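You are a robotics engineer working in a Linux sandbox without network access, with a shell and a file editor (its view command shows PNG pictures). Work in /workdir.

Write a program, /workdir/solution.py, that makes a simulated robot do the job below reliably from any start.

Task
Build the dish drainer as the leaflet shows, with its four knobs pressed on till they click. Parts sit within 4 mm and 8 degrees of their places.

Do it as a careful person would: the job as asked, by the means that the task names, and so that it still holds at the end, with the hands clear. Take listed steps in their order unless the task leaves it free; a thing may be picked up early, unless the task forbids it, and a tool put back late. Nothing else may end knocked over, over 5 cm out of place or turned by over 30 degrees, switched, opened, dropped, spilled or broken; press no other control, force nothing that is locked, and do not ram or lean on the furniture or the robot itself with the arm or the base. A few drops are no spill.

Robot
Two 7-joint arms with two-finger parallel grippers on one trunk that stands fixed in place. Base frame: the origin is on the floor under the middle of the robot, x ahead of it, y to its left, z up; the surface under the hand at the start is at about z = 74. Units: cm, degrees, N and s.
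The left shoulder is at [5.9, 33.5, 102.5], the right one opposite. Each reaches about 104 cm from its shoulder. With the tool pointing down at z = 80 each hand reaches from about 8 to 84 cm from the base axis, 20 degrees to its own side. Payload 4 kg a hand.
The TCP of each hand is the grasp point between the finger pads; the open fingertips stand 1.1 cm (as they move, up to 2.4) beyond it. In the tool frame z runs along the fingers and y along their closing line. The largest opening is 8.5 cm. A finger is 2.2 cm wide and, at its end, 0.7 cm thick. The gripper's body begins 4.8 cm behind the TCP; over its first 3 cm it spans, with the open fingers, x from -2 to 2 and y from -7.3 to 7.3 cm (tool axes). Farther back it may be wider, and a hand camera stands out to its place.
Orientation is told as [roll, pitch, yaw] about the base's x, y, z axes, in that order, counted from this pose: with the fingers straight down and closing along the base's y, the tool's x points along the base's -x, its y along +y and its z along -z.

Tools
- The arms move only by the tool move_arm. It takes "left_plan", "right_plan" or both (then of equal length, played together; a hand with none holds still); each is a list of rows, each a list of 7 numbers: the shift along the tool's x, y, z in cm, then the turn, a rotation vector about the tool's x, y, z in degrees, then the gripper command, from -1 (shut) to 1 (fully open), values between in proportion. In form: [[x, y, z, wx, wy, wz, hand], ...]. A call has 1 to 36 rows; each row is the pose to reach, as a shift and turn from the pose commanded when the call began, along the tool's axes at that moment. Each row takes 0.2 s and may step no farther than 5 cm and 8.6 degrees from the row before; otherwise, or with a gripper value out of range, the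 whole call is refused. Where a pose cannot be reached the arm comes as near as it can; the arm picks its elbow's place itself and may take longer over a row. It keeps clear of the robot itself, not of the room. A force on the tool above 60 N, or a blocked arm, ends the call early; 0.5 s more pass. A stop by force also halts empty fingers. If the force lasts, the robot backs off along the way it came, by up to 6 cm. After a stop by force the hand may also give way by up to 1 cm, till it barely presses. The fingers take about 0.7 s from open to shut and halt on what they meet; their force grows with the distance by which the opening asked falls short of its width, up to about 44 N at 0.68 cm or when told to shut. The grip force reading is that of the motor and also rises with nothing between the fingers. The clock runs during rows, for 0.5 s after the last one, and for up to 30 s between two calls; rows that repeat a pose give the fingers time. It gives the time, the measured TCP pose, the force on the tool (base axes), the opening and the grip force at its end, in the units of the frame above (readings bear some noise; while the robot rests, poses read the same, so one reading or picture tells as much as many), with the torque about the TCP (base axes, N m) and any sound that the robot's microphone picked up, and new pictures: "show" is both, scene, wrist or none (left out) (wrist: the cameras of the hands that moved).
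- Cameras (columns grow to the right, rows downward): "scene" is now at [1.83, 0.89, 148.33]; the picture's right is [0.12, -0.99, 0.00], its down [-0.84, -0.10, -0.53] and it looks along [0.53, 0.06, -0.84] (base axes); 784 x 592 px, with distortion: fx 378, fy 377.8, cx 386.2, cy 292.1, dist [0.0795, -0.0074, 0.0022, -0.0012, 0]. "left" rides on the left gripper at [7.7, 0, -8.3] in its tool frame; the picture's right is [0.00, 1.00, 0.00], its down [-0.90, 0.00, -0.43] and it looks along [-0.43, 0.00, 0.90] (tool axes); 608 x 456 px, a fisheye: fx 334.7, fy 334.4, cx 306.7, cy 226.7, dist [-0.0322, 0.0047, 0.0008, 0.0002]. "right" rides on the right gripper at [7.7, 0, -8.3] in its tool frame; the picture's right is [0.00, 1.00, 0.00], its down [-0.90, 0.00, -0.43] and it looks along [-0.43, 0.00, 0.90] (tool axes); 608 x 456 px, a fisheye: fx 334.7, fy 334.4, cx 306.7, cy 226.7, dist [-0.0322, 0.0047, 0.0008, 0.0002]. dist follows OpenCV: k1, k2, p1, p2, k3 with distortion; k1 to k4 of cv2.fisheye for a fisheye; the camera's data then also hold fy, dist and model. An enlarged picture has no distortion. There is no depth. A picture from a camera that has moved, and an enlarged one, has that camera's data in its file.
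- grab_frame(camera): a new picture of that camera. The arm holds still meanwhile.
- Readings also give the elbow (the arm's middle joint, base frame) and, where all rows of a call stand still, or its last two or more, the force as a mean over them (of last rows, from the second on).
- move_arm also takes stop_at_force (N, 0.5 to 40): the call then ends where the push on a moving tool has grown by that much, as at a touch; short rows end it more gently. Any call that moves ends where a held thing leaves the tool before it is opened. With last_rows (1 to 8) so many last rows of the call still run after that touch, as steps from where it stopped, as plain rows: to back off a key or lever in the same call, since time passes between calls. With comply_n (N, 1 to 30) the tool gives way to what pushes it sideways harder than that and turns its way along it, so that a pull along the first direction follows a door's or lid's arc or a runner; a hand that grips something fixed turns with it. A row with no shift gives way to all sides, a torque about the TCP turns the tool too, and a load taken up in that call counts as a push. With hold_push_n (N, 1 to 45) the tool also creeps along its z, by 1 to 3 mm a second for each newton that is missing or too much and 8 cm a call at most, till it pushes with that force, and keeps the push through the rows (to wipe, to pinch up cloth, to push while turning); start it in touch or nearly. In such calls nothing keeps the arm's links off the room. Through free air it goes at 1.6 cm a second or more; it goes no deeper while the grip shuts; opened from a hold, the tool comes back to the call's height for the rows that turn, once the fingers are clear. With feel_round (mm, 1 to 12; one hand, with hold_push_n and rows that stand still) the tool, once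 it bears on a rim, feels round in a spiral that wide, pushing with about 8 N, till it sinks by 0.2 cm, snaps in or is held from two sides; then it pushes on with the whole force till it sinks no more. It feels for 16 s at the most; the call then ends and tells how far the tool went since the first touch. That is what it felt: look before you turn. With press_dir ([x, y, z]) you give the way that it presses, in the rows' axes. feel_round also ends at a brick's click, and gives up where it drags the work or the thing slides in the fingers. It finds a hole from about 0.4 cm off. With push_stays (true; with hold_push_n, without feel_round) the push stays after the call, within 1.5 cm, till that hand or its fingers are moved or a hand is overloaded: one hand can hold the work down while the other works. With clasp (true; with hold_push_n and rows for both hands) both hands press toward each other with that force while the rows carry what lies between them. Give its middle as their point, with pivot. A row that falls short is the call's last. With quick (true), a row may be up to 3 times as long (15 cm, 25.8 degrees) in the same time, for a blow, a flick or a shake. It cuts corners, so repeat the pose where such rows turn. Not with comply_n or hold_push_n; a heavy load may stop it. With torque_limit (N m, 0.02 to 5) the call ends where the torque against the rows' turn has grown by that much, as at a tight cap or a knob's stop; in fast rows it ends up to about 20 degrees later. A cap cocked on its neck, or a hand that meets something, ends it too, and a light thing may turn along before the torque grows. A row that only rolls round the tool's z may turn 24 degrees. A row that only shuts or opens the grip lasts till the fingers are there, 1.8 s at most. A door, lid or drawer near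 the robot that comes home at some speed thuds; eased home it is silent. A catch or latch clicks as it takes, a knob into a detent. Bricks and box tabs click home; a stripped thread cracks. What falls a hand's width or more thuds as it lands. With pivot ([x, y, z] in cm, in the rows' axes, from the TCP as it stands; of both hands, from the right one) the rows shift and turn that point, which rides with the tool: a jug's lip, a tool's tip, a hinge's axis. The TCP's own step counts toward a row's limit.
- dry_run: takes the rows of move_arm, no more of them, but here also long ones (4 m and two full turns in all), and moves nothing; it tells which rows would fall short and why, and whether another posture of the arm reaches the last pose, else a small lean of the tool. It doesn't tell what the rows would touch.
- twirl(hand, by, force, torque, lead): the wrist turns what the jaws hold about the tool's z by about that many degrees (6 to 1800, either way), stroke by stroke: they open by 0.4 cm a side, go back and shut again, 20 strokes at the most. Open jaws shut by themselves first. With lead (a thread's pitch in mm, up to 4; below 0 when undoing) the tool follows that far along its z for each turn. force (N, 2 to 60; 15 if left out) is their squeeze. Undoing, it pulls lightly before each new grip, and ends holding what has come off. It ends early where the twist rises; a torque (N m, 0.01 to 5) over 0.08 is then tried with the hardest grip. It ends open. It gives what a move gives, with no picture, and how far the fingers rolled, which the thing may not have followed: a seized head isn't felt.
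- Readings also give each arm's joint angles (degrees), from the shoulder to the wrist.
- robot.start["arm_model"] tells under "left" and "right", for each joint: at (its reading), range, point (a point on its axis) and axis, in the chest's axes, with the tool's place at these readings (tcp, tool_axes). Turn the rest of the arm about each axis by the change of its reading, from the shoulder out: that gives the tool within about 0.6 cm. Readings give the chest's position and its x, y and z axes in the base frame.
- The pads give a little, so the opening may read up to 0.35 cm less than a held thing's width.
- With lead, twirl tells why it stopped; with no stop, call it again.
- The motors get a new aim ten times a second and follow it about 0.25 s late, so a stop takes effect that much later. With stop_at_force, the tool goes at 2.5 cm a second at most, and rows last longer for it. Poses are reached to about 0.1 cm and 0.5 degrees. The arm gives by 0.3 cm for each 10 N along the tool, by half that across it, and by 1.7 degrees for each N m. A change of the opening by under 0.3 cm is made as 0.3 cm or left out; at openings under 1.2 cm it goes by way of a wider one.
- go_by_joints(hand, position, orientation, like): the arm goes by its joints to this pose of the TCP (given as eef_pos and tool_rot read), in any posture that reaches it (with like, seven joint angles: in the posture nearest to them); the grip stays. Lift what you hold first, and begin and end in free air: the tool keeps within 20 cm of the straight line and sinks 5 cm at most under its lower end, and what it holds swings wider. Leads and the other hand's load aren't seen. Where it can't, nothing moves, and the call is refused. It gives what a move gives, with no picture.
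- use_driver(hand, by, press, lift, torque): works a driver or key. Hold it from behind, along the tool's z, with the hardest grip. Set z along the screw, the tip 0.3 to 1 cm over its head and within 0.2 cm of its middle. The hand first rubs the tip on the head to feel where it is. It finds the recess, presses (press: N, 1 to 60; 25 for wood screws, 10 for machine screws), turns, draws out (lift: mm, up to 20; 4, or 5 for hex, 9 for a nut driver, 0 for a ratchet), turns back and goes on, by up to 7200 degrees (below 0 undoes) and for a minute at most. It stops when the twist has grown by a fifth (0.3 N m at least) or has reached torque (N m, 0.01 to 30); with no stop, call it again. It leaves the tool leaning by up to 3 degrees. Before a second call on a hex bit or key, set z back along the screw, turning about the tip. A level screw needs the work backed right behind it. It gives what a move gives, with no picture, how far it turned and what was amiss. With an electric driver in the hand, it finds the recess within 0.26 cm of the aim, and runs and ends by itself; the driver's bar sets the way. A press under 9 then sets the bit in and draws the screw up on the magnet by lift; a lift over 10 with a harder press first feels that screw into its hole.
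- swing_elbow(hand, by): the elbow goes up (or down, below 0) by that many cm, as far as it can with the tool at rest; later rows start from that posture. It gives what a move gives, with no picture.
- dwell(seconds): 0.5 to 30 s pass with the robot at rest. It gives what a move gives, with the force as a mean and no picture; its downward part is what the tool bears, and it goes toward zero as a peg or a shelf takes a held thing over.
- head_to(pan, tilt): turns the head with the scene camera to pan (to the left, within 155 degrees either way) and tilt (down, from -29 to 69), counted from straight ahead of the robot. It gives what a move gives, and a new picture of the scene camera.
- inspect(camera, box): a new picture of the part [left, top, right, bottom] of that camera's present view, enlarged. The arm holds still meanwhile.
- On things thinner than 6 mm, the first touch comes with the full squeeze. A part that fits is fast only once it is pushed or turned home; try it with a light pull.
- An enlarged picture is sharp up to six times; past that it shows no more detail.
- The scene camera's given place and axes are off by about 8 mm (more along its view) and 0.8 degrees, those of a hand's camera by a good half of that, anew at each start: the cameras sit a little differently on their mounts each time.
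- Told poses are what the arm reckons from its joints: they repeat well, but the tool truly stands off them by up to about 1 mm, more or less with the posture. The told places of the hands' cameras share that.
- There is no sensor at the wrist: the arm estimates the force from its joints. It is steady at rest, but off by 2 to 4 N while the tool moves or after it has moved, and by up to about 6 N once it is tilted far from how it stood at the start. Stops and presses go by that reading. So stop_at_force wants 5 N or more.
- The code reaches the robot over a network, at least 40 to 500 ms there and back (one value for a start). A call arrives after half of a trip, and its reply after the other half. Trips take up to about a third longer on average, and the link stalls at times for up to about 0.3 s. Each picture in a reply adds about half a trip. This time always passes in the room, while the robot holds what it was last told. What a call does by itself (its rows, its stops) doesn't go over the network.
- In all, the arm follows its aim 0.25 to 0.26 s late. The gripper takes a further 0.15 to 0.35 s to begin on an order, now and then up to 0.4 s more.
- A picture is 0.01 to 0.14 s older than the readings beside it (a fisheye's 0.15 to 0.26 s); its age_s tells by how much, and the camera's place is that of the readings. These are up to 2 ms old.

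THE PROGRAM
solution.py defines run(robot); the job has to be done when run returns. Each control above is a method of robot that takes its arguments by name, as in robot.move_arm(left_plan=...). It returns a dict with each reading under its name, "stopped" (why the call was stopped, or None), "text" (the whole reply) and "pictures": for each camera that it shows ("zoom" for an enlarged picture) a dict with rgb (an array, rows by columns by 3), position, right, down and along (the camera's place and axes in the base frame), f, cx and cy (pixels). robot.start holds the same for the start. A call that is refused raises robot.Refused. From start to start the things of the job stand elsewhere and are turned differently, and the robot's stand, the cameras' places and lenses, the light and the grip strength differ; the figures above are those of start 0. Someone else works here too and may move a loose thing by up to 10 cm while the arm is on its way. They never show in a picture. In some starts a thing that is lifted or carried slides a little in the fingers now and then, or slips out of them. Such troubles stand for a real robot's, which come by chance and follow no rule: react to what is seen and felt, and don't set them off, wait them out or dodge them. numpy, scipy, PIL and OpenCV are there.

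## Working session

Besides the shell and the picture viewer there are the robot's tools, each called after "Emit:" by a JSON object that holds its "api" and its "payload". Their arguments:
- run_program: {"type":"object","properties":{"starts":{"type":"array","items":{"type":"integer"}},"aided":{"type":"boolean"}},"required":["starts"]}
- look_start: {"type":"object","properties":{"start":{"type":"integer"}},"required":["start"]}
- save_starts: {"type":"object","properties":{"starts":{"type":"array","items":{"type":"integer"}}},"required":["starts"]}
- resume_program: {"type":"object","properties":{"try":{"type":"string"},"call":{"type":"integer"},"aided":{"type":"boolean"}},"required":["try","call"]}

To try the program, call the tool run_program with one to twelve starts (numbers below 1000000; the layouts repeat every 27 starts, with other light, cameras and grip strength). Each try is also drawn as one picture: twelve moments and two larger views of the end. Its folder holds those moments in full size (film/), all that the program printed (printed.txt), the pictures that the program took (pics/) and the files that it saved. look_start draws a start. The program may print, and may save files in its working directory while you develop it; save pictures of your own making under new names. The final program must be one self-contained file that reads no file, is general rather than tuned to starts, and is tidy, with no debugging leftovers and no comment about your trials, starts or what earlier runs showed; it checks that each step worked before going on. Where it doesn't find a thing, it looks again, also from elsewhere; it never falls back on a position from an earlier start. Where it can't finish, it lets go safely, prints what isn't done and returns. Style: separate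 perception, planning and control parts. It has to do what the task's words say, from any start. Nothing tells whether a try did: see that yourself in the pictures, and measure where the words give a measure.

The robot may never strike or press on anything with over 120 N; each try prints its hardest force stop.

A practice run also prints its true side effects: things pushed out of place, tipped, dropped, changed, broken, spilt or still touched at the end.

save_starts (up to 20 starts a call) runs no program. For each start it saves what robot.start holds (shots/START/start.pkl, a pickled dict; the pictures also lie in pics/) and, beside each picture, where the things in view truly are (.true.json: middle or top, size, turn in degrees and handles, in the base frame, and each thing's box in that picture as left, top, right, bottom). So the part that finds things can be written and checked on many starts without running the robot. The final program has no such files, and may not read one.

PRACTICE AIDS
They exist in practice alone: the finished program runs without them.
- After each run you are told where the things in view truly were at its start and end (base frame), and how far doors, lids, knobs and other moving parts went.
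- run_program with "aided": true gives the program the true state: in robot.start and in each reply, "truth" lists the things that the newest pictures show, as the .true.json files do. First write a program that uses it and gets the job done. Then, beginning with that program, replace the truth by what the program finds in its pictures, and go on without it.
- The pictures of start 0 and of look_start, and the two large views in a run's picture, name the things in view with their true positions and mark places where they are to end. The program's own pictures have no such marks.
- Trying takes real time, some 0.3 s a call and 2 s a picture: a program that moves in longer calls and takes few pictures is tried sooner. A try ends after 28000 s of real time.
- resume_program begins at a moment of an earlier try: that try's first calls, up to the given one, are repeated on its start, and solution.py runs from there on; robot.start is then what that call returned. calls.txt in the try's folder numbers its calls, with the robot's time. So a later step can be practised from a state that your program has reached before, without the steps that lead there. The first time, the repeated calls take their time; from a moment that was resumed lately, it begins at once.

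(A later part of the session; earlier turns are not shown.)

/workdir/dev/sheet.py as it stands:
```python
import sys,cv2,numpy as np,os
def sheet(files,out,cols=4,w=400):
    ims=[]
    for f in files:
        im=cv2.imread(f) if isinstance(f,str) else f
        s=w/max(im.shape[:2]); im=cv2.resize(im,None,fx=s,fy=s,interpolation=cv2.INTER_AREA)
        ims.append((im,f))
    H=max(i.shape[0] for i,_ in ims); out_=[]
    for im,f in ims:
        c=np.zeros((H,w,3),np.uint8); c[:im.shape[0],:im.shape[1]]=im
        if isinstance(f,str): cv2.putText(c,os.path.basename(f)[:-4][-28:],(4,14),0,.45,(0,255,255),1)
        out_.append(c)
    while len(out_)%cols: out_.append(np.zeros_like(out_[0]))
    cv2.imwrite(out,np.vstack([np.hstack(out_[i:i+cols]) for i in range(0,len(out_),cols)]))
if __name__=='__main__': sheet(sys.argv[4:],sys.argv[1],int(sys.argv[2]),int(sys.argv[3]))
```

```bash
cd /workdir; cat src/55_grips.py
```

```text
# ======================================================================================
# Planning: grips, stops on the way, viewpoints
# ======================================================================================

@dataclass(eq=False)
class Grip:
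    """A way to hold a part."""
    tool: np.ndarray    # the tool's pose in the part's frame
    anchor: np.ndarray  # the point of the part between the pads
    width: float
    spare: float        # how much wider the fingers open
    cost: float
    firm: bool          # good for putting the part into its seat


def grip(anchor, closing, lean, bite, width, spare, cost=0.0, firm=True, roll=np.eye(3)):
    """Fingers that lean about their closing line and end by the bite beyond the anchor."""
    along, closing = roll @ rotation(lean * closing) @ -Z, roll @ closing
    tool = frame(anchor + (bite - fingertip_reach(width)) * along,
                 np.array([np.cross(closing, along), closing, along]).T)
    return Grip(tool, np.array(anchor, float), width, spare, cost, firm)


def both_leans(table):
    return [(sign * lean, *rest) for lean, *rest in table for sign in {1, -1 if lean else 1}]


def shallow_bite(radius, lean):
    """The deepest bite that leaves a finger's corner above the surface on which a rod lies."""
    return (radius - 0.08 - 1.1 * abs(np.cos(np.radians(lean)))) / abs(np.sin(np.radians(lean)))


def hoop_grips():
    grips = [grip((0, 0, HOOP_BAR), Y, lean, bite, 1.0, 1.4, abs(roll) / 45 + (bite < 0.9), abs(roll) < 60,
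                  rotation(roll * X))
             for roll in (0, 25, -25, 50, -50, 70, -70, 90, -90, 115, -115) for lean in (0, 15, -15, 30, -30)
             for bite in ([0.95, 0.42] if lean == 0 else [0.95])]
    grips += [grip((HOOP_SPAN, 0, 3.6), side * X, lean, bite, 1.0, 1.6, 1.5 + (bite < 0.9), roll=rotation(roll * Z))
              for lean in (45, -45, 60, -60, 90, -90, 120, -120) for side in (1, -1)
              for roll in (0, 30, -30, 60, -60, 90)
              for bite in ([0.9, shallow_bite(0.5, lean)] if roll == 0 else [0.9])]
    return [g for g in grips if has_room(HOOP.solids, [g.tool], g.width + g.spare)]


def cup_grips():
    table = [(0, 7.0, 1.6), (15, 6.6, 1.4), (30, 6.3, 1.3), (45, 5.3, 1.2), (60, 5.0, 1.2), (90, 4.2, 1.2),
             (135, 3.2, 1.2)]
    return [grip(height * Z, Y, lean, bite, 5.6, 1.9, firm=abs(lean) <= 45) for lean, height, bite in both_leans(table)]


def post_grips():
    table = [(0, 6.6, 1.2), (15, 6.5, 1.2), (30, 6.2, 1.1), (45, 5.6, 1.0), (60, 5.0, 1.0), (90, 4.2, 1.0),
             (135, 2.6, 1.0)]
    table += [(lean, 4.4, shallow_bite(0.8, lean)) for lean in (45, 60, 90, 120, 135)]
    return [grip(height * Z, Y, lean, bite, 1.6, 1.9, cost=float(bite < 0.9))
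            for lean, height, bite in both_leans(table)]


def rail_grips():
    table = [(0, 1.0), (0, 0.4), (15, 0.8), (15, 0.15), (30, 0.6)]
    grips = [grip((x, 0, 0.5), Y, lean, bite, 2.4, 1.5, abs(x) / 8 + (bite < 0.5))
             for lean, bite in both_leans(table) for x in (0, 3, -3, 6, -6, 11, -11)]
    return grips + [grip((x, 0, 0.5), Y, 0, 1.0, 1.0, 1.6, 2.0, False, rotation(roll * X))
                    for roll in (90, -90) for x in (0, 5, -5)]


def knob_grips():
    table = [(0, 0.55), (15, 0.45), (35, 0.2), (45, 0.05), (60, 0.5), (75, 0.7), (90, 0.9), (105, 0.7),
             (120, 0.5), (135, 0.05), (145, 0.2), (165, 0.45)]
    grips = [grip(0.9 * Z, Y, lean, bite, 2.2, 1.8, (bite < 0.4) + (bite < 0.1) + 1.5 * (lean != 0), abs(lean) <= 15)
             for lean, bite in both_leans(table) + [(180, 0.55)]]
    grips += [grip(0.9 * Z, Y, lean, -0.35, 2.2, 1.8, 5.0, False) for lean in (0, 180)]
    grips += [grip(height * Z, Y, lean, 0.6, 2.2, 1.8, 3.0, False) for lean in (90, -90) for height in (0, 1.8)]
    return grips + [grip(0.9 * Z, Y, 0, bite, 1.8, 1.8, cost, False, rotation(roll * X)) for roll in (90, -90)
                    for bite, cost in ((0.6, 2.0), (0.15, 3.0), (-0.25, 4.0), (-0.58, 7.0))]


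@functools.lru_cache(None)
def makeshift_grips(shape):
    """Grips anywhere on a part and with any corner of the pads, only good for getting it out of a tight spot."""
    level, across = np.eye(3), rotation(90 * Y)
    if shape is HOOP:
        rods = [((x, 0, HOOP_BAR), level) for x in (0, 2.2)] + [((4.15, 0, 6.9), rotation(45 * Y))]
        rods += [((HOOP_SPAN, 0, z), across) for z in (0.2, 1.2, 2.4, 3.6, 4.8)]
        sites = [(anchor, 1.0, axes @ rotation(roll * X)) for anchor, axes in rods for roll in range(0, 360, 15)]
    elif shape is RAIL:
        sites = [((x, 0, 0.5), width, rotation(roll * X)) for x in np.linspace(-14.7, 14.7, 11)
                 for roll, width in ((0, 2.4), (90, 1.0), (-90, 1.0))]
    else:
        sites = {POST: [(z * Z, 1.6, across) for z in np.linspace(-0.2, 7.8, 8)] + [(9.6 * Z, 1.0, across)],
                 CUP: [(z * Z, 5.6, across) for z in (1.0, 4.2, 7.5)] + [((0, 2.65, 7.6), 0.3, level)],
                 KNOB: [(0.9 * Z, 2.2, across), (0.9 * Z, 1.8, rotation(90 * X))]}[shape]
    leans = range(0, 360, 15) if shape is KNOB else (0, 15, -15, 30, -30, 45, -45, 70, -70)
    grips = []
    for (anchor, width, axes), lean, bite, aside in itertools.product(
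            sites, leans, (0.7, 0.35, 0.1, -0.25), (0, 0.7, -0.7) if shape is KNOB else (0,)):
        if bite > 0 or (shape is not HOOP and abs(lean) >= 30):
            grips.append(grip(anchor, Y, lean, bite, width, 1.6, 5 - 6 * bite + 2 * abs(aside), False, axes))
            grips[-1].tool = grips[-1].tool @ shift(aside, 0, 0)
    return grips


GRIPS = {HOOP: hoop_grips(), CUP: cup_grips(), POST: post_grips(), RAIL: rail_grips(), KNOB: knob_grips()}
APPROACH = 7.0  # from how far the fingers come straight at a part
LIFT = 2.5      # how far a part is lifted straight out
HOVER = 1.2     # how far a part is held over what it goes into
# How a part may be let go over a flat place: on it, a little above it, or tipped so that it falls flat.
RELEASES = [lambda pose: pose, lambda pose: raised(pose, 1.0), lambda pose: raised(pose, 1.0) @ turn(X, 50)]


def flat_places(part, scene):
    """Free places on the table and the trays where a part can be stood or laid down, the roomiest first."""
    shape, solids = part.shape, scene.obstacles(part)
    poses = [laid_down(shape, Z, 0, 0 * Z, 0)] if shape in GREEN_SHAPES else []
    poses += [laid_down(shape, {HOOP: Y, RAIL: Z}.get(shape, X), yaw, 0 * Z, 0) for yaw in range(0, 360, 45)]
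    prints = [np.unique(np.round(moved(pose, shape.skin) * (1, 1, 0)), axis=0) for pose in poses]
    grid = [(x, y, 0) for x in range(-13, 14, 2) for y in range(-10, 11, 2)]
    points = np.vstack([moved(tray.pose, grid) for tray in scene.trays] + [scene.bare_spots[:, :3]])
    points[:, 2] = scene.floor(points)
    around = points[:, None] + np.vstack([r * ring(1, 1) for r in (2, 4, 6)])
    roominess = [np.sum((scene.floor(near) == near[0, 2]) & (solids.distance(near + 0.6 * Z, 1) > 0.5))
                 for near in around]
    rolling = 3.0 if shape in ROUND else 0.5
    spots, places = [], []
    for point in points[np.argsort(roominess)[::-1]]:
        deck = scene.decks[scene.deck_under(point)[0]]
        if deck is scene.board or any(np.linalg.norm(point - spot) < 5.5 for spot in spots):
            continue
        free = [pose for pose, footprint in zip(poses, prints)
                if (scene.floor(point + footprint) == point[2]).all()
                and (deck is not scene.table or scene.is_bare(point + footprint, rolling))
                and min(solids.distance(point + footprint + z * Z, 1).min() for z in (0.9, 2.4)) > 0.8]
        spots += [point] * bool(free)
        places += [Place(shape, deck, inverse(deck.pose) @ frame(point) @ pose) for pose in free]
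    return places


@dataclass
class Hold:
    """A hand on a part: where the part is, how wide the fingers open, and which way the part can leave."""
    pose: np.ndarray
    opening: float
    way_out: np.ndarray
    depth: float
    cost: float
    blockers: list

    def lift(self, clearance):
        """The shift that takes the part out of what holds it, and so much farther."""
        return frame(self.way_out * (self.depth + clearance))


@dataclass
class Leg:
    """One carry: a part is taken and set down."""
    part: Part
    place: Place
    side: str
    grip: Grip
    pick: Hold
    put: Hold
    onward: list  # roughly the tool's path from where the fingers come at the part
    cost: float   # of the whole route that begins with this leg


def check_hold(part, pose, place, grip, scene, movable):
    """Whether there is room to bring the hand to a part at this pose and to take the part away."""
    tool = pose @ grip.tool
    depth = place.depth if place else 0.0
    free = [other for other in scene.parts if other is not part and not (depth and other.place)]
    ways = [Z] if depth else [Z, -tool[:3, 2]]
    spares = [grip.spare, grip.spare / 2] + [0.5] * (not place and not grip.firm)

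    def fit_without(others):
        solids, over = scene.obstacles(part, *others), sum((p.solids for p in free if p not in others), Solids())
        holds = []
        for way, spare in itertools.product(ways, spares):
            lifts = [frame(way * (depth + rise)) for rise in (HOVER, 3.5)]
            if (has_room(solids, [tool @ shift(0, 0, -back) for back in (0, 2, 4, APPROACH)], grip.width + spare)
                    and has_room(solids, [tool] + [lift @ tool for lift in lifts], grip.width)):
                caught = any(over.distance(moved(lift @ pose, part.shape.skin)).min() < -0.2
                             for lift in [frame(0.4 * way)] + lifts)
                cost = 0.6 * spares.index(spare) ** 2 + 0.6 * (way[2] < 1) + 10 * len(others)
                if not caught:
                    return Hold(pose, grip.width + spare, way, depth, cost, others)
                if not place:
                    holds.append(Hold(pose, grip.width + spare, way, depth, cost + 15, others))
        return holds[0] if holds else None

    hold = fit_without([])
    if hold or not movable or not fit_without(movable):
        return hold
    blockers = list(movable)
    for other in movable:
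        if fit_without([p for p in blockers if p is not other]):
            blockers.remove(other)
    return fit_without(blockers)


def rehearse(reach, grip, pick, put, solids):
    """A path on which the arm can do a whole carry, or None."""
    take, leave, back = pick.pose @ grip.tool, put.pose @ grip.tool, shift(0, 0, -APPROACH)
    lifted, hover = pick.lift(LIFT) @ take, put.lift(HOVER) @ leave
    for long_way in (False, True):
        path = (through(take @ back, take, lifted)
                + crossing(reach, lifted, hover, max(lifted[2, 3], hover[2, 3]) + 6, 0, long_way)
                + through(hover, leave, leave @ back))
        if next(reach.starts_for(take @ back, path, solids), None) is not None:
            return path
    return None


class Planner:
    """Chooses arms, grips and stops on the way that bring a part to a place."""
    LEG_COST, MOST_LEGS, STEEPEST = 4.0, 4, 64.0

    def __init__(self, scene, reaches):
        self.scene, self.reaches = scene, reaches
        self.shunned = []  # (side, tool pose, cost) where things went wrong
        self.efforts = {}

    def effort(self, side, tools):
        """The cost of holding the tool at each of these poses."""
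        tilts = angle(tools[..., :3, 2], -Z)
        costs = np.where(tilts < self.STEEPEST, 1.5 * (tilts / 45) ** 2, np.inf)
        costs[np.isfinite(costs)] += self.reaches[side].strain(tools[np.isfinite(costs)])
        return costs

    def hold_costs(self, grips, poses):
        """For each arm and grip, the cost of holding a part at each of its equivalent poses."""
        tools = poses @ np.array([g.tool for g in grips])[:, None]
        key = tuple(grips), poses[0].tobytes()
        if key not in self.efforts:
            self.efforts[key] = np.array([self.effort(side, tools) + [[g.cost / 2] for g in grips]
                                          for side in self.reaches], np.float32)
        costs = self.efforts[key].copy()
        for side, tool, cost in self.shunned:
            if np.linalg.norm(tool[:3, 3] - poses[0, :3, 3]) < 15:
                alike = ((tools[..., :3, :3] * tool[:3, :3]).sum((-1, -2)) > 2.9)
                alike &= np.linalg.norm(tools[..., :3, 3] - tool[:3, 3], axis=-1) < 2
                costs[list(self.reaches).index(side), alike] += cost
        return costs.reshape(-1, len(poses))

    def _route(self, costs, tolls, goals):
        """The cheapest way from node 0 to a goal, as its cost and (node, hold) for each pick and put."""
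        arrived = np.where(np.arange(len(costs)) == 0, 0.0, np.inf)
        best, layers = (np.inf, []), []
        for _ in range(self.MOST_LEGS):
            taking = arrived[:, None] + costs
            putting = taking.min(0) + costs + self.LEG_COST + tolls[:, None]
            arrived = putting.min(1)
            layers.append((taking.argmin(0), putting.argmin(1)))
            node = goals[np.argmin(arrived[goals])]
            if arrived[node] < best[0]:
                best = (arrived[node], [])
                for sources, holds in reversed(layers):
                    best[1][:0] = [(sources[holds[node]], holds[node]), (node, holds[node])]
                    node = best[1][0][0]
        return best

    def first_leg(self, part, goals, stops=(), movable=(), grips=None):
        """The first carry of the cheapest route of a part to one of the goals, or None."""
        shape, grips, places = part.shape, grips or GRIPS[part.shape], [part.place, *stops, *goals]
        poses = np.array([equivalents(shape, pose) for pose in [part.pose] + [place.pose for place in places[1:]]])
        costs = np.array([self.hold_costs(grips, spins) for spins in poses])
        holds = list(itertools.product(self.reaches, grips))
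        seats = [node for node, place in enumerate(places) if node and place in self.scene.seats]
        costs[np.ix_(seats, [not g.firm for _, g in holds])] = np.inf
        tolls = 0.02 * sum(np.linalg.norm(poses[:, 0, :2, 3] - poses[end, 0, :2, 3], axis=1) for end in (0, -1))
        cheapest, checked, paths, solids = costs.min(-1), {}, {}, self.scene.obstacles(part)
        while True:
            cost, route = self._route(cheapest, tolls, np.arange(len(places) - len(goals), len(places)))
            route = [(node, hold, np.argmin(costs[node, hold])) for node, hold in route]
            if not route:
                return None
            end = next((end for end in route if end not in checked), None)
            pair = next((pair for pair in zip(route[::2], route[1::2]) if paths.get(pair) is None), None)
            if end:
                node, hold, spin = end
                checked[end] = check_hold(part, poses[node, spin], places[node], holds[hold][1], self.scene, movable)
                costs[end] += checked[end].cost if checked[end] else np.inf
            elif pair:
                side, chosen = holds[pair[0][1]]
                paths[pair] = rehearse(self.reaches[side], chosen, checked[pair[0]], checked[pair[1]], solids)
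                end = max(pair, key=lambda end: costs[end])
                costs[end] += 0 if paths[pair] else np.inf
            else:
                return Leg(part, places[route[1][0]], *holds[route[0][1]], checked[route[0]], checked[route[1]],
                           paths[tuple(route[:2])], cost)
            cheapest[end[:2]] = costs[end[:2]].min()

    def stops(self, part):
        holders = [place for place in self.scene.free_places(part.shape) if not place.pins]
        return holders + flat_places(part, self.scene)

    def aside(self, part, away_from, distance, movable=()):
        """The carry that takes a part, with any grip, to a free place well away from some points; or None."""
        scene = self.scene
        places = [place for place in self.stops(part) if (place not in scene.seats or part.shape is scene.due)
                  and np.linalg.norm((away_from - place.pose[:3, 3])[:, :2], axis=1).min() > distance]
        leg = places and self.first_leg(part, places, movable=movable)
        if leg or not places:
            return leg or None
        grips, flat = self.makeshifts(part, movable), [place for place in places if not place.depth]
        for release in RELEASES[:None if part.shape is RAIL else 2] if grips and flat else ():
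            places = [dataclasses.replace(place, offset=release(place.offset)) for place in flat]
            leg = leg or self.first_leg(part, places, movable=movable, grips=grips)
        return leg or None

    def makeshifts(self, part, movable, count=12):
        """The best few makeshift grips for which there is room at a part as it lies."""
        grips, poses = makeshift_grips(part.shape), equivalents(part.shape, part.pose)
        costs = self.hold_costs(grips, poses).reshape(len(self.reaches), len(grips), -1).min(0)
        solids, found = self.scene.obstacles(part, *movable).near(part.middle, part.shape.radius + 5), []
        for i, spin in sorted(np.argwhere(np.isfinite(costs)), key=lambda at: costs[tuple(at)]):
            chosen = grips[i]
            tips = moved(poses[spin] @ chosen.tool, fingertips(chosen.width + 0.5))
            if (chosen not in found and solids.distance(tips).min() > 0
                    and check_hold(part, poses[spin], part.place, chosen, self.scene, movable)):
                found.append(chosen)
                if len(found) == count:
                    break
        return found

    def hemmed_in(self, part):
        """Whether the hands could not take this part once the drainer's frame stands."""
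        later = copy.copy(self.scene)
        later.parts = later.of_shape(KNOB) + [Part(s.shape, s.pose, s) for s in later.seats if s.shape is not KNOB]
        return Planner(later, self.reaches).aside(part, part.skin, 0) is None

    def blockers(self, part):
        """The fewest parts that have to give way before this one can be taken."""
        movable = [other for other in self.scene.parts if other is not part and not self.scene.is_fast(other)
                   and np.linalg.norm(other.middle - part.middle) < 30]
        leg = self.aside(part, part.skin, 0, movable)
        return leg.pick.blockers if leg else []

    def next_leg(self, parts, seats):
        """The next carry toward filling one of these seats, the hardest to reach first; or None."""
        def hardness(seat):
            tools = equivalents(seat.shape, seat.pose) @ GRIPS[seat.shape][0].tool
            return min(9.0, self.effort(nearest, tools).min()) + 0.01 * seat.pose[0, 3] + 0.02 * np.linalg.norm(
                seat.pose[:3, 3] - middle)

        def cheapest(legs):
            return min((leg for leg in legs if leg), key=lambda leg: leg.cost + 2 * bool(leg.part.place), default=None)

        middle = np.mean([part.middle for part in parts], axis=0)
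        nearest = min(self.reaches, key=lambda side: np.linalg.norm(self.reaches[side].shoulder - middle))
        for seat in sorted(seats, key=hardness, reverse=True):
            leg = cheapest(self.first_leg(part, [seat]) for part in parts)
            if not leg or leg.cost > 2.5 * self.LEG_COST:
                leg = cheapest(self.first_leg(part, [seat], [s for s in self.stops(part) if s is not seat])
                               for part in parts)
            if leg:
                return leg
        return None


def viewpoints(reach, mount, point, distance):
    """Tool poses within reach from which the hand's camera sees a point from this far, with their strains."""
    tilts = [0 * X] + [tilt * way for tilt in (22, 44) for way in ring(1, 1)[::2]]
    poses = np.array([tool_pose((0, 0, 0), tilt, heading) for tilt in tilts for heading in range(0, 360, 30)])
    cameras = poses @ mount
    poses[:, :3, 3] = point - distance * cameras[:, :3, :3] @ unit([0, -0.2, 1]) - cameras[:, :3, 3]
    return [(pose, strain) for pose, strain in zip(poses, reach.strain(poses)) if strain < 1.5]


def lowest_tip(tool):
    """The middle of the lowest part of the shut fingers."""
    points = moved(tool, fingertips(0))
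    return points[points[:, 2] < points[:, 2].min() + 0.05].mean(0)


def pokes(point, leans):
    """Tool poses at which the shut fingers touch a point from above."""
    tools = [tool_pose((0, 0, 0), 0 * X, heading) @ turn(Y, lean) for heading in range(0, 360, 15) for lean in leans]
    return np.array([frame(point - lowest_tip(tool)) @ tool for tool in tools])


def way_into_the_open(part, scene):
    """The short shift that frees a part best from what it lies against, or None."""
    skin = part.skin
    beside = scene.obstacles(part).above(skin[:, 2].min() + 0.3)
    rolls = part.shape in ROUND and abs(part.pose[2, 2]) < 0.5

    def openness(way):
        gaps = [beside.distance(skin + share * way, 3) for share in (0, 0.5, 1)]
        return gaps[-1].mean() if min(gap.min() for gap in gaps) > min(gaps[0].min(), 0) - 0.1 else -np.inf

    way = max((1.2 if rolls else 2.5) * ring(1, 1), key=openness)
    return way if openness(way) > openness(0 * way) + 0.05 else None


def crests(part):
    """Points along the top of a part, those near its middle first."""
    solids, found = part.solids, []
    for pose, half, share in ((*solid, share) for solid in zip(solids.poses, solids.halves) for share in (0, 0.6, -0.6)):
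        column = pose[:3, 3] + share * half.max() * pose[:3, np.argmax(half)] + np.arange(0, 9, 0.02)[:, None] * Z
        found += [column[np.argmax(solids.distance(column) > 0)]] * bool(half.max() > 1)
    return sorted(found, key=lambda point: np.linalg.norm((point - part.middle)[:2]))


def tip_of(post):
    return moved(post, POST_LENGTH * Z)


def way_in(shape, seated, depth, posts):
    """The poses through which a part goes down into its place, over the pins of these posts as they lean."""
    if shape is KNOB and posts:
        over = frame(tip_of(posts[0]), seated[:3, :3])
        return [raised(over, 0.5), raised(over, -0.4), raised(seated, -0.3)]
    if not posts:
        return [raised(seated, depth + 0.5), raised(seated, -0.4)]
    near, far = sorted((tip_of(post) for post in posts), key=lambda tip: tip @ seated[:3, 0])

    def spanning(hole_over, near_height, far_height):
        along = unit(far + far_height * Z - near - near_height * Z)
        middle = (near + near_height * Z + RAIL_HOLE * along, far + far_height * Z - RAIL_HOLE * along)[hole_over]
        return frame(middle, rotation(swing(seated[:3, 0], along)) @ seated[:3, :3])

    return [spanning(0, 0.5, 1.4), spanning(0, -0.55, 0.35), spanning(1, -0.55, 0.35), spanning(1, -0.7, -0.6),
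            raised(seated, 0.7), raised(seated, -0.4)]
```

```bash
cd /workdir; cat src/80_handling.py; awk 'length>120{print FILENAME": "FNR": "length}' src/*.py
```

```text
# ======================================================================================
# Control: handling the parts
# ======================================================================================

class Carry:
    """One hand takes a part and sets it down in a place."""
    TRIES = 4

    def __init__(self, leg, rig, lookout, planner):
        self.leg, self.rig, self.lookout, self.planner = leg, rig, lookout, planner
        self.scene, self.part, self.grip = rig.scene, leg.part, leg.grip
        self.arm, self.camera = rig.arms[leg.side], rig.cameras[leg.side]
        self.held = inverse(leg.grip.tool)  # the part's pose in the tool frame

    def run(self):
        part, leg = self.part, self.leg
        part.pose = leg.pick.pose
        self.rig.park(but=self.arm)
        self.approach()
        origin = part.place or Place(part.shape, self.scene.table, inverse(self.scene.table.pose) @ part.pose)
        pick = dataclasses.replace(leg.pick, pose=part.pose)
        self.take()
        try:
            self.deliver(leg.place, leg.put)
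        except Slipped:
            raise
        except Mishap:
            self.shun(leg.put, 6)
            self.give_up(origin, pick)
            part.examined = False
            raise

    def shun(self, hold, cost):
        self.planner.shunned.append((self.arm.side, hold.pose @ self.grip.tool, cost))

    def track(self):
        self.part.pose = self.arm.pose @ self.held

    def tool_for(self, pose):
        return pose @ inverse(self.held)

    def look_at_part(self, shifts, turns):
        """Measures the part unless it is hidden, and gives up the carry if it is not where it was."""
        part, before = self.part, self.part.pose
        views = [self.camera.look(part.skin, 2), self.lookout.head.look(part.skin, 2)]
        views[0].doubt = 0.01
        if Sighting.of(part.shape, before, views, self.scene.solids(part)).seen < 0.25:
            return
        if not self.lookout.confirm(part, views, shifts, turns) or part.shape.gap(part.pose, before) > 0.8:
            self.shun(self.leg.pick, 2)
            part.examined = False
            raise Mishap(f"the {part.shape.name} is not where it was")

    def approach(self):
        """Brings the open fingers round the part."""
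        arm, part = self.arm, self.part
        try:
            self.rig.travel(arm, self.tool_for(part.pose) @ shift(0, 0, -APPROACH), self.leg.pick.opening,
                            onward=self.leg.onward)
        except Mishap:
            self.shun(self.leg.pick, 6)
            raise
        self.look_at_part((0.25, 0.25, 0.04), (0.3, 0.3, 1.0))
        tool = self.tool_for(part.pose)
        try:
            arm.go(tool @ shift(0, 0, 1.5 - APPROACH))
            arm.go(tool, step=0.5, stop_at_force=10)
            if not arm.is_at(tool, 0.35):
                self.shun(self.leg.pick, 4)
                part.examined = False
                raise Mishap("the fingers met something on their way")
            if not part.place:
                self.look_at_part((0.15, 0.15, 0.04), 0.3)
        except Mishap:
            self.back_off()
            raise

    def back_off(self):
        self.arm.go(self.arm.pose @ shift(0, 0, -APPROACH))

    def withdraw(self):
        """Takes the hand away from a part that has slipped out of it."""
        self.arm.set_fingers(self.leg.pick.opening)
        self.arm.go(self.arm.reach.leaned_into_reach(raised(self.arm.pose, 12)), step=2.0)

    def take(self):
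        """Shuts the fingers on the part and lifts it out."""
        arm, part, pick = self.arm, self.part, self.leg.pick
        start = arm.pose
        arm.set_fingers(0)
        if -0.35 < arm.width - self.grip.width < 0.25:
            arm.held_width, part.place = arm.width, None
            self.held[[0, 2], 3] = (inverse(arm.pose) @ part.pose)[[0, 2], 3]
            lifted = arm.go(pick.lift(LIFT) @ start, step=0.5, stop_at_force=14)
            if lifted:
                return self.track()
            arm.go(start, step=0.5, stop_at_force=8)
        elif arm.width < 0.3:
            self.lookout.phantoms.append(Body(part.shape, part.pose))
        arm.set_fingers(pick.opening)
        self.back_off()
        self.shun(pick, 4)
        part.examined = False
        raise Mishap(f"the {part.shape.name} could not be taken")

    def measure_in_hand(self, place):
        """Measures how the part sits in the hand, and gives the poses of the holder and of the posts below."""
        arm, part = self.arm, self.part
        posts = [self.scene.occupant(pin) for pin in place.pins]
        bodies = [part, place.holder, *posts] if place.depth else [part]
        pivot = frame(moved(part.pose, self.grip.anchor), arm.pose[:3, :3])
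        guesses = [Guess(part.shape, part.pose, (0.2, 0.03, 0.35), 2.5 if part.shape is HOOP else (0.4, 2, 0.4), pivot)]
        guesses += [Guess(body.shape, body.pose, (0.12, 0.12, 0.04), (0, 0, 0.2)) for body in bodies[1:2]]
        guesses += [Guess(POST, post.pose, (0.1, 0.1, 0.04), (1, 1, 0)) for post in posts]
        points = np.vstack([part.skin, raised(place.pose, -2)[:3, 3]])
        views = [camera.look(points, 3) for camera in self.rig.cameras.values()]
        views[list(self.rig.cameras).index(arm.side)].doubt = 0.01
        solids = self.scene.solids(*bodies)
        sightings = measure(guesses, views, solids)
        if sightings[0].support < (SURE_OF_HOOP if part.shape is HOOP else CONVINCING[part.shape]):
            guesses[0] = Guess(part.shape, part.pose, (0.6, 0.05, 0.6), (0.5, 10, 1), pivot)
            if part.shape is HOOP:
                others = self.scene.solids(part)
                found = measure(guesses[:1], views, others) + swung_hoops(part.pose, views, others)
                guesses[0] = Guess(HOOP, best_first(found)[0].pose, 0.1, 1, pivot)
            sightings = measure(guesses, views, solids)
        if sightings[0].support >= CONVINCING[part.shape] - 0.1:
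            self.held = inverse(arm.pose) @ sightings[0].pose
            self.track()
        return [sighting.pose for sighting in sightings[1:]] or [place.holder.pose]

    def deliver(self, place, hold):
        """Carries the part to a place, puts it in and lets go."""
        arm, spin = self.arm, inverse(place.pose) @ hold.pose
        hover = hold.lift(HOVER) @ hold.pose
        self.rig.travel(arm, self.tool_for(hover), part=self.part, onward=[self.tool_for(hold.pose)])
        for attempt in range(self.TRIES):
            self.track()
            holder, *posts = self.measure_in_hand(place)
            aside = frame(rotation(120 * attempt * Z) @ X * (0.12 if attempt > 1 else 0))
            if self.insert(place, aside @ holder @ place.offset @ spin, [aside @ post for post in posts]):
                return self.let_go(hold)
            arm.go(self.tool_for(hover), step=1.0)
        raise Mishap(f"the {self.part.shape.name} does not go in")

    def insert(self, place, seated, posts):
        """Lowers the part till it bears, feeling for the hole if need be, and tells whether it is home."""
        arm, shape = self.arm, self.part.shape

        def short():
            self.track()
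            return self.part.middle[2] - moved(seated, shape.middle)[2]

        way = [self.tool_for(pose) for pose in way_in(shape, seated, place.depth, posts)]
        arm.go(way[0], step=1.0)
        arm.go(*way[1:], step=0.25, stop_at_force=8)
        if short() > 0.65 * place.depth > 0 and shape is not RAIL:
            arm.press_down(10, feel_round=4)
        if shape is KNOB and posts and short() < 0.9:
            self.part.clicked = arm.snap_down(12, 30)
            return True
        if 0.3 < short() < 0.65 * place.depth:
            arm.press_down(12, comply_n=2)
        return short() < (0.35 if place.depth else 0.8)

    def let_go(self, hold):
        """Opens the fingers, backs off and checks where the part has come to stand."""
        self.track()
        part = self.part
        self.arm.set_fingers(hold.opening)
        self.back_off()
        views = [self.camera.look(part.skin, 2), self.lookout.head.look(part.skin, 2)]
        part.examined = self.lookout.confirm(part, views, 0.2, 1.5)
        rested = None if part.place else come_to_rest(part.shape, part.pose, self.scene)
        part.pose = part.pose if rested is None else rested

    def give_up(self, origin, pick):
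        """Takes the part back to where it came from, or else lowers it till it bears and lets it go."""
        self.track()
        try:
            self.deliver(origin, pick)
        except Slipped:
            raise
        except Mishap:
            self.arm.go(raised(self.arm.pose, self.scene.level - self.part.skin[:, 2].min()), step=0.5, stop_at_force=8)
            self.let_go(pick)


def come_to(rig, planner, tools, opening, solids):
    """Brings the fingers to 3 cm above the easiest of these tool poses, and gives that arm and that pose."""
    choices = sorted((cost, side, i) for side in rig.arms for i, cost in enumerate(planner.effort(side, tools)))
    roomy = ((rig.arms[side], tools[i]) for cost, side, i in choices
             if np.isfinite(cost) and has_room(solids, [tools[i]], opening))
    for arm, tool in itertools.islice(roomy, 6):
        with contextlib.suppress(Mishap):
            rig.park(but=arm)
            rig.travel(arm, raised(tool, 3), opening, onward=[tool])
            return arm, tool
    raise Mishap("no hand gets there")


def press_home(knob, rig, planner):
    """Presses a knob that sits on its pin down with the shut fingers."""
    over = moved(knob.pose, KNOB_HEIGHT * Z) + 0.7 * Z
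    arm, tool = come_to(rig, planner, pokes(over, (0, 15, -15, 30, -30)), 0, rig.scene.obstacles())
    arm.go(raised(tool, 0.8))
    arm.go(raised(tool, -1.4), step=0.25, stop_at_force=8)
    snapped = arm.snap_down(20, 38)
    rise = lowest_tip(arm.pose)[2] - moved(knob.place.pose, KNOB_HEIGHT * Z)[2]
    arm.go(raised(tool, 5))
    knob.clicked = knob.examined = snapped or abs(rise) < 0.35


def drag(part, rig, planner):
    """Draws a part a little into the open with the shut fingers pressed on it, and tells whether they got there."""
    way, solids = way_into_the_open(part, rig.scene), rig.scene.obstacles(part)
    for crest in crests(part) if way is not None else ():
        tools = [tool for tool in pokes(crest, [0]) if has_room(solids, [frame(way) @ tool], 0)]
        try:
            arm, tool = come_to(rig, planner, np.reshape(tools, (-1, 4, 4)), 0, solids)
        except Mishap:
            continue
        part.examined = False
        arm.go(raised(tool, 0.6))
        if not arm.go(raised(tool, -0.9), step=0.15, stop_at_force=6):
            arm.press_down(7, straight(arm.pose, frame(way) @ arm.pose, 0.15))
        arm.go(raised(arm.pose, 0.6), step=0.15)
        arm.go(raised(arm.pose, 5))
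        return True
    return False


def straighten(hoop, rig, planner):
    """Sets a hoop upright that leans in its sockets, by shutting the fingers where its bar should be."""
    scene, opening = rig.scene, 3.3
    tools = [pose @ grip((0, 0, HOOP_BAR), Y, lean, 0.5, opening, 0).tool
             for pose in equivalents(HOOP, hoop.place.pose) for lean in (0, 15, -15, 30, -30)]
    arm, tool = come_to(rig, planner, np.array(tools), opening, scene.obstacles(*scene.of_shape(HOOP)))
    arm.go(tool, step=0.5, stop_at_force=8)
    if arm.is_at(tool, 0.35):
        arm.set_fingers(0)
        arm.set_fingers(2.4)
    arm.go(raised(tool, 5))
src/50_motion.py: 111: 121
src/55_grips.py: 398: 121
src/75_looking.py: 195: 122
src/75_looking.py: 313: 123
```

```bash
cd /workdir; ls runs/026; for d in runs/026/*157* runs/026/*149*; do echo == $d; grep -v -i "locate" $d/out.txt | grep -E "find|sight|dismiss|Mishap|Stuck|drag|take " | cut -c1-170 | sed -n 1,400p | awk 'NR%1==0' | tail -70 | head -45; done
```

```text
== runs/026/*157*
== runs/026/*149*ls: cannot access 'runs/026': No such file or directory
grep: runs/026/*157*/out.txt: No such file or directory
grep: runs/026/*149*/out.txt: No such file or directory
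```

```bash
cd /workdir; cat dev/hooks.py; cat dev/lib.py
```

```text
# ---- DEV ONLY: logging, truth comparison, state dumps, injected drops
import pickle,time,builtins,os,traceback,json
CFG=dict(save_views=True,drops=None,state=None,stop_after=None)
#CFG
np.set_printoptions(precision=2,suppress=True,linewidth=200)
def log(*a):
    with open('out.txt','a') as f: builtins.print(f'{TAP.n:4d} {time.time()-TAP.t0:5.0f}',' '*TAP.depth,*a,file=f)
SHAPES={s.name:s for s in (TABLE,BOARD,HOOP_TRAY,POST_TRAY,LEAFLET,HOOP,CUP,POST,RAIL,KNOB)}
class Pk(pickle.Pickler):
    def persistent_id(s,o):
        if isinstance(o,Shape): return ('shape',o.name)
        if isinstance(o,Tap): return ('tap',)
        if isinstance(o,type) and globals().get(o.__name__) is o: return ('cls',o.__name__)
class Upk(pickle.Unpickler):
    def persistent_load(s,p): return SHAPES[p[1]] if p[0]=='shape' else TAP if p[0]=='tap' else globals()[p[1]]
class Tap:
    def __init__(s,robot): s.r=robot; s.start=robot.start; s.Refused=robot.Refused; s.n=0; s.t0=time.time(); s.depth=0; s.truth=[]; s.pic=None; s.drop=None; s.dropped=set(); s.rng=np.random.default_rng([CFG.get('seed',0),int(abs(robot.start['left_eef_pos'][0])*1000)])
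    def __getattr__(s,name):
        f=getattr(s.r,name)
        def g(**kw):
            r=f(**kw); s.n+=1
            if r.get('truth'): s.truth=r['truth']
            if name=='inspect': s.pic=r['pictures']['zoom']
            ex=[l[:170] for l in r['text'].split('\n') if not l.startswith(('left_','right_','time','chest','head','truth','hardest','stops so','left joints','right joints'))]
            if 'leant' in r['text']: builtins.print('LEANT',s.n)
            if name=='inspect' and r.get('heard'): log('inspect heard',r['heard'])
            if CFG.get('fakepop') and 'snap' in str(r.get('heard')):
                CFG['fakepop']-=1
                if not CFG['fakepop']: r['heard']='snap, pop'
            if name!='inspect' and ('leant' in r['text'] or r.get('stopped') or 'short' in r['text'] or r.get('heard') or 'hold_push_n' in kw):
                sd='left' if 'left_plan' in kw else 'right'; log('  >',name,{k:v for k,v in kw.items() if 'plan' not in k and k!='press_dir'},r.get(sd+'_eef_pos'),r.get(sd+'_wrist_force'),ex)
            return r
        return g
NAMES={'hoop':'plate hoop','cup':'cutlery cup','post':'corner post','rail':'side rail','knob':'post knob','board':'drip board'}
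def sp(shape,pose):
    m=moved(pose,shape.middle); s=f"{shape.name} {m} tilt {angle(pose[:3,2],Z):.1f}"
    T=[t for t in TAP.truth if t['name']==NAMES.get(shape.name)]
    if T:
        t=min(T,key=lambda t:np.linalg.norm(m-t['centre'])); s+=f" [err {m-t['centre']} t{t['tilt']}]"
    return s
def fmt(o):
    if isinstance(o,Body): return sp(o.shape,o.pose)+(' placed' if getattr(o,'place',None) else '')
    if isinstance(o,Sighting): return f"S({o.pose[:3,3]} up {o.pose[2,:3]} sup {o.support:.2f} ev {o.evidence:.0f} seen {o.seen:.1f})"
    if isinstance(o,Leg): return f"Leg({fmt(o.part)} {o.side} grip {GRIPS[o.part.shape].index(o.grip) if o.grip in GRIPS[o.part.shape] else 'M%.1f'%o.grip.cost} tilt {angle((o.pick.pose@o.grip.tool)[:3,2],-Z):.0f}/{angle((o.put.pose@o.grip.tool)[:3,2],-Z):.0f} -> {o.put.pose[:3,3]} d{o.place.depth} cost {o.cost:.1f})"
    if isinstance(o,Shape): return o.name
    if isinstance(o,(list,tuple)) and o and isinstance(o[0],Sighting): return ' '.join(map(fmt,o[:3]))
    if isinstance(o,(bool,np.bool_,float,str)) or (isinstance(o,np.ndarray) and o.size==3): return str(o)
    return ''
def trace(owner,name,before=True,after=None):
    f=getattr(owner,name) if owner else globals()[name]
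    def g(*a,**k):
        if before: log(name,*filter(None,map(fmt,a)))
        TAP.depth+=1
        try: r=f(*a,**k)
        except Exception as e:
            TAP.depth-=1
            if not getattr(e,'logged',0): log(name,'!!',type(e).__name__,e); e.logged=1
            raise
        TAP.depth-=1
        t=after(r,*a) if after else fmt(r)
        if t: log(name,'=',t)
        return r
    setattr(owner,name,g) if owner else globals().__setitem__(name,g)
def dump(name,o):
    os.makedirs('d',exist_ok=True)
    with open(f'd/{name}.pkl','wb') as f: Pk(f).dump(o)
_look=Camera.look
def look(s,points,margin):
    v=_look(s,points,margin); v.n=TAP.n; v.cam=s.name
    if CFG['save_views']:
        os.makedirs('d',exist_ok=True); cv2.imwrite(f'd/v{TAP.n}.jpg',TAP.pic['rgb'][...,::-1],[1,95])
        dump(f'v{TAP.n}',dict(pic={k:x for k,x in TAP.pic.items() if k!='rgb'},pose=v.pose,S=v.robot_solids,white=s.white,cam=s.name,truth=TAP.truth,parts=[(p.shape,p.pose) for p in JOB.scene.parts]))
    return v
Camera.look=look
_measure=measure; LAST=[]
def measure(g,v,s):
    r=_measure(g,v,s); LAST[:]=[(q,x) for q,x in zip(g,r)]; return r
def last(): return ' | '.join(f"{q.shape.name} {q.value*q.spread} sup {x.support:.2f} seen {x.seen:.1f}" for q,x in LAST)
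for o,n in ((Lookout,'find'),(Lookout,'sight'),(Lookout,'review'),(Job,'carry'),(Carry,'give_up'),(None,'press_home'),(Job,'free'),(Job,'straighten'),(None,'drag'),(Lookout,'dismiss')): trace(o,n)
trace(None,'locate',False,lambda r,*a:f"{a[0].name} {len(a[1])} views {[v.n for v in a[2]]} {fmt(r)}")
trace(Lookout,'examine',True,lambda r,s,p:fmt(p) if p in s.scene.parts else 'gone')
trace(Lookout,'confirm',False,lambda r,s,p,*a:f"{r} {fmt(p)} {last()}")
trace(Carry,'measure_in_hand',False,lambda r,s,p:f"{fmt(s.part)} {last()}")
trace(Carry,'insert',False,lambda r,s,p,seated,posts:f"{r} off {s.part.middle-moved(seated,s.part.shape.middle)} click {s.part.clicked}")
trace(Carry,'take',False,lambda r,s:f"width {s.arm.width}")
trace(None,'find_swing',False,lambda r,*a:f'from {a[1].round()} to {r and r[1][-1].round()} stages {r and len(r[1])}')
trace(Job,'advance',False,lambda r,*a:'')
trace(Lookout,'take_stock',False,lambda r,s:'\n   '.join(fmt(b) for b in [s.scene.board,s.scene.leaflet,*s.scene.trays,*s.scene.of_shape(CUP),*s.scene.of_shape(KNOB)] if b)+f' bare {len(s.scene.bare_spots)}')
_move=Arm.move
def move(s,poses,opening=None,ask_first=False,**k):
    poses=list(poses); d=TAP.drop
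    if d and s.held_width and ask_first:
        TAP.drop=None; i=min(int(d*len(poses)),len(poses)-1)
        if not _move(s,poses[:i+1],opening,ask_first,**k): return False
        w=s.held_width; s.held_width=None; _move(s,[s.pose]*2,w+1.5); _move(s,[s.pose]*3,0); log('!! DROP at',s.pose[:3,3],f'{d:.2f}'); raise Slipped('injected')
    return _move(s,poses,opening,ask_first,**k)
Arm.move=move
_crun=Carry.run
def crun(s):
    sh=s.part.shape.name; TAP.drop=None
    if CFG['drops'] and sh not in TAP.dropped and TAP.rng.random()<CFG['drops'].get(sh,0): TAP.drop=TAP.rng.uniform(.05,1.0)
    d=TAP.drop
    try: _crun(s)
    finally:
        if d and not TAP.drop: TAP.dropped.add(sh)
Carry.run=crun
_adv=Job.advance
def advance(s):
    fm,ef=s.lookout.first_map,s.planner.efforts; s.lookout.first_map=None; s.planner.efforts={}; dump(f's{TAP.n}',s); s.lookout.first_map=fm; s.planner.efforts=ef
    if not os.path.exists('d/map.pkl'): dump('map',fm)
    if CFG['stop_after'] and CFG['stop_after'](s): raise Stuck('dev stop')
    return _adv(s)
Job.advance=advance
_init=Job.__init__
def init(s,robot):
    global JOB; JOB=s
    if not CFG['state']: return _init(s,robot)
    s.drags=collections.Counter(); run_,n=CFG['state']; s.__dict__.update(Upk(open(f'/workdir/runs/{run_}/d/s{n}.pkl','rb')).load().__dict__); TAP.n=n
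    s.lookout.first_map=Upk(open(f'/workdir/runs/{run_}/d/map.pkl','rb')).load(); Job.survey=lambda s:None
Job.__init__=init
_run=run
def run(robot):
    global TAP; TAP=Tap(robot)
    try: _run(TAP)
    except Exception: log(traceback.format_exc()); builtins.print('CRASH',traceback.format_exc()[-300:])
    log('END')
    builtins.print('calls',TAP.n,'secs',round(time.time()-TAP.t0))
import glob,sys,json,pickle,time
_src=''.join(open(f).read()+'\n\n' for f in sorted(glob.glob('/workdir/src/*.py')))
open('/tmp/_sol.py','w').write(_src)
exec(compile(_src,'/tmp/_sol.py','exec'))
sys.path.insert(0,'/workdir/dev')
from sheet import sheet
np.set_printoptions(precision=3,suppress=True,linewidth=180)
def told(p):
    u,_,vt=np.linalg.svd(np.array([p['right'],p['down'],p['along']],float).T); return frame(p['position'],u@vt)
def loadpic(f):
    d=json.load(open(f[:-4]+'.json')); d['rgb']=cv2.imread(f)[...,::-1].copy(); return d
def rgb_of(v):
    l,g,w=v.shades.transpose(2,0,1); r=l-g/3+2*w/3
    return np.clip(np.exp(np.dstack([r-2*w,r+g,r]))-12,0,255).astype(np.uint8)
def overlay(v,items,solids=None,scale=1,gain=1.3):
    im=cv2.resize(np.clip(rgb_of(v)*gain,0,255).astype(np.uint8),None,fx=scale,fy=scale,interpolation=cv2.INTER_CUBIC)
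    for k,(s,p) in enumerate(items):
        o=v.visible(s,p,sum((a.solids.at(b) for j,(a,b) in enumerate(items) if j!=k),solids or Solids()))
        for u,c in zip(v.project(o.points),o.cues):
            x,y=np.round((u+.5)*scale-.5).astype(int); im[y,x:x+1+(scale>1)]=[(0,0,255),(255,0,255),(255,255,0),(0,255,255)][c[0]]
    return im
def yaw_of(p): return np.degrees(np.arctan2(p[1,0],p[0,0]))
def show(p): return f'{p[:3,3].round(2)} yaw {yaw_of(p):.1f} tilt {angle(p[:3,2],Z):.1f}'
def loadrun(run):
    out=[]
    for tag,c,pic,pose,rs,truth,arms in pickle.load(open(run+'/data.pkl','rb')):
        S=Solids(rs['poses'],rs['halves'],rs['rounds']); out.append(dict(tag=tag,cam=c,pic=pic,pose=pose,S=S,truth=truth,arms=arms))
    return out
def mkview(d,corr=None): 
    v=View(d['pic'],d['pose']@(corr[d['cam']] if corr else np.eye(4)),d['S']); return v
RUNS=sorted(glob.glob('/workdir/runs/01[012]_*'))
CAL=pickle.load(open('/workdir/dev/cal.pkl','rb'))
KIND={'plate hoop':HOOP,'cutlery cup':CUP,'corner post':POST,'side rail':RAIL,'post knob':KNOB}
HALF={'hoop':4.05,'cup':4.25,'post':5,'rail':.5,'knob':.9}
def tpose(t):
    s=KIND[t['name']]; yaw=t['yaw']+(90 if s is HOOP else 0)
    return s,frame(np.array(t['centre'])-HALF[s.name]*Z,rotation(yaw*Z))
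def bgr(d): return d['pic']['rgb'][...,::-1].copy()
SHAPES={s.name:s for s in (TABLE,BOARD,HOOP_TRAY,POST_TRAY,LEAFLET,HOOP,CUP,POST,RAIL,KNOB)}
class Upk(pickle.Unpickler):
    def persistent_load(s,p): return SHAPES[p[1]] if p[0]=='shape' else None if p[0]=='tap' else globals()[p[1]]
def ldp(run,name): return Upk(open(f'/workdir/runs/{run}/d/{name}.pkl','rb')).load()
def ldv(run,n):
    d=ldp(run,f'v{n}'); d['pic']['rgb']=cv2.imread(f'/workdir/runs/{run}/d/v{n}.jpg')[...,::-1].copy()
    v=View(d['pic'],d['pose'],d['S'],d['white']); v.n,v.cam,v.truth,v.parts,v.rgb=n,d['cam'],d['truth'],d['parts'],d['pic']['rgb']; return v
def ov(v,items=(),solids=None):
    im=v.rgb[...,::-1].copy()
    for k,(s,p) in enumerate(items):
        o=v.visible(s,p,sum((a.solids.at(b) for j,(a,b) in enumerate(items) if j!=k),solids or Solids()))
        for u,c in zip(v.project(o.points),o.cues): cv2.circle(im,tuple(np.round(u).astype(int).tolist()),1,[(0,0,255),(255,0,255),(255,255,0),(0,255,255)][c[0]],-1)
    cv2.putText(im,f'{v.n} {v.cam}',(5,25),0,.8,(0,255,255),2); return im
def out(ims,cols=3,w=400):
    import os
    if os.path.exists('/workdir/dev/o.png'): os.remove('/workdir/dev/o.png')
    sheet(ims,'/workdir/dev/o.png',cols,w)
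```

```bash
cd /workdir; ls runs | tail -14; for d in runs/026*157*; do echo == $d; grep -v -i "locate" $d/out.txt | grep -E "find|sight =|dismiss|!!|drag|take |DROP" | cut -c1-170 | awk '/DROP/{n++} {print}' | tail -150 | head -60; done
```

```text
022_start132
023_start110
024_start132
025_start115
026_start137
026_start138
026_start139
026_start141
026_start142
026_start147
026_start149
026_start151
026_start154
026_start157
== runs/026_start157
 599  2545   find post [ 50.97 -18.62  75.74]
 616  2639    sight = S([ 43.03 -17.09  83.41] up [-0.94 -0.32  0.09] sup 0.47 ev 36 seen 2.3)
 624  2681    sight = S([ 61.29 -18.82  74.79] up [-0.98 -0.21 -0.  ] sup 0.38 ev 11 seen 2.9)
 640  2763    sight = S([ 41.61 -10.42  91.24] up [-0.73  0.11 -0.68] sup 0.50 ev 38 seen 1.9)
 655  2785   carry !! Mishap the post is not where it was
 663  2811   find post [ 45.23 -11.32  87.85]
 674  2859    sight = S([ 47.97 -18.47  75.89] up [-0.98 -0.19  0.08] sup 0.48 ev 52 seen 3.1)
 695  2981     find_swing = from [-154.  -32. -136.  102.  -52.   58.  103.] to [-28.  45. -19.  70. -26.  86.  18.] stages 3
 702  3000    sight = S([ 51.52 -18.91  74.78] up [0.89 0.45 0.  ] sup 0.41 ev 22 seen 2.9)
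 727  3081     take !! Mishap the post could not be taken
 735  3135    sight = S([ 55.83 -18.19  77.  ] up [ 0.99 -0.05 -0.11] sup 0.47 ev 47 seen 2.8)
 750  3155     take !! Mishap the post could not be taken
 762  3224   find post [ 50.94 -18.92  76.46]
 773  3282    sight = S([ 53.05 -18.51  75.72] up [ 1.   -0.09  0.03] sup 0.41 ev 24 seen 3.0)
 781  3332    sight = S([ 42.71 -15.18  89.23] up [-0.35  0.05 -0.94] sup 0.49 ev 42 seen 2.1)
 789  3380    sight = S([ 53.2  -18.57  74.78] up [-1.   -0.08  0.  ] sup 0.31 ev -13 seen 2.2)
 797  3424    sight = S([ 53.87 -18.13  76.21] up [-0.62  0.73  0.27] sup 0.45 ev 32 seen 2.4)
 805  3472    sight = S([ 61.03 -18.76  74.78] up [-1.    0.05 -0.  ] sup 0.38 ev 9 seen 2.5)
 809  3487    find_swing = from [-71.  34. -53.  82.  -1.  87. -69.] to [-12.  43. -21.  72. -15.  94. -48.] stages 1
 822  3506    take !! Mishap the post could not be taken
 830  3567    sight = S([ 41.51 -13.72  94.63] up [-0.25 -0.05 -0.97] sup 0.47 ev 31 seen 1.8)
 838  3593   carry !! Mishap the post is not where it was
 846  3662    sight = S([ 40.25 -18.41  77.3 ] up [ 0.88  0.35 -0.32] sup 0.41 ev 24 seen 2.6)
 850  3677     find_swing = from [-62.  28. -34.  84. -10.  88. -59.] to [-12.  15.  13. 120. -48.  70.  35.] stages 2
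 862  3695    carry !! Mishap the post is not where it was
 870  3752   find post [ 44.87 -18.71  75.73]
 881  3810    sight = S([ 45.21 -18.3   77.5 ] up [-0.9  -0.4  -0.15] sup 0.41 ev 24 seen 2.7)
 897  3916    sight = S([ 51.23 -17.88  77.91] up [ 0.86 -0.5  -0.  ] sup 0.52 ev 62 seen 2.8)
 905  3969    sight = S([ 51.79 -18.96  74.79] up [ 0.99 -0.17 -0.  ] sup 0.40 ev 15 seen 2.3)
 913  4021    sight = S([ 43.53 -16.19  84.89] up [ 0.32 -0.13  0.94] sup 0.45 ev 28 seen 2.2)
 921  4068    sight = S([ 52.18 -18.9   74.77] up [0.92 0.38 0.  ] sup 0.41 ev 20 seen 2.7)
 936  4096    take !! Mishap the post could not be taken
 944  4151   find post [ 56.29 -17.78  77.91]
 955  4209    sight = S([ 53.58 -18.82  74.78] up [-1.    0.06  0.  ] sup 0.42 ev 22 seen 2.3)
 963  4255    sight = S([ 56.36 -18.11  76.49] up [-0.99  0.11  0.12] sup 0.61 ev 67 seen 2.0)
 971  4302    sight = S([ 52.02 -15.98  84.94] up [ 0.85 -0.52  0.09] sup 0.41 ev 18 seen 2.5)
 979  4354    sight = S([ 51.73 -15.7   85.95] up [ 1.    0.08 -0.03] sup 0.43 ev 27 seen 2.5)
 987  4404    sight = S([ 62.47 -18.62  74.77] up [0.37 0.93 0.  ] sup 0.38 ev 11 seen 2.6)
 991  4412    find_swing = from [-55.  26. -22.  84. -15.  89. -54.] to [  6.   8.  10. 125. -56.  35.  37.] stages 2
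1005  4427    take !! Mishap the post could not be taken
1013  4479    sight = S([ 52.77 -18.46  75.79] up [-0.99  0.11 -0.01] sup 0.40 ev 21 seen 3.0)
1027  4520     take = width 5.59
1053  4554     take !! Mishap the post could not be taken
1070  4625      sight = S([ 53.98 -18.54  75.44] up [ 0.82 -0.55  0.17] sup 0.40 ev 22 seen 2.6)
1089  4652     take !! Mishap the post could not be taken
1106  4727      sight = S([ 44.72 -18.14  79.46] up [-0.85  0.02 -0.53] sup 0.42 ev 24 seen 2.6)
1121  4752     take !! Mishap the post could not be taken
1133  4823    sight = S([ 53.98 -18.57  74.99] up [-0.87  0.32  0.37] sup 0.49 ev 47 seen 2.2)
1148  4849     take !! Mishap the post could not be taken
1173  4949    take = width 5.59
1184  4967   find post [ 49.17 -18.79  76.85]
1213  5148    sight = S([ 52.85 -17.34  80.19] up [-0.66  0.75 -0.  ] sup 0.43 ev 30 seen 2.8)
1229  5275    sight = S([ 50.94 -16.72  83.79] up [-0.71 -0.71  0.04] sup 0.47 ev 32 seen 2.0)
1252  5371    take !! Mishap the post could not be taken
1260  5437   find post [ 45.92 -16.33  83.98]
1271  5506    sight = S([ 52.5  -16.97  81.51] up [-0.91  0.4  -0.02] sup 0.40 ev 20 seen 3.0)
1276  5544     find_swing = from [-132.  -30. -125.  100.  -27.   64.   46.] to [ 26.  27. -30.  86.  29.  87. -31.] stages 3
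1283  5575    sight = S([ 48.3  -15.69  86.34] up [ 1.   -0.07  0.02] sup 0.40 ev 16 seen 2.2)
1299  5691    sight = S([ 55.84 -14.33  83.35] up [0.64 0.1  0.76] sup 0.41 ev 21 seen 2.1)
1321  5775   carry !! Mishap the post is not where it was
```

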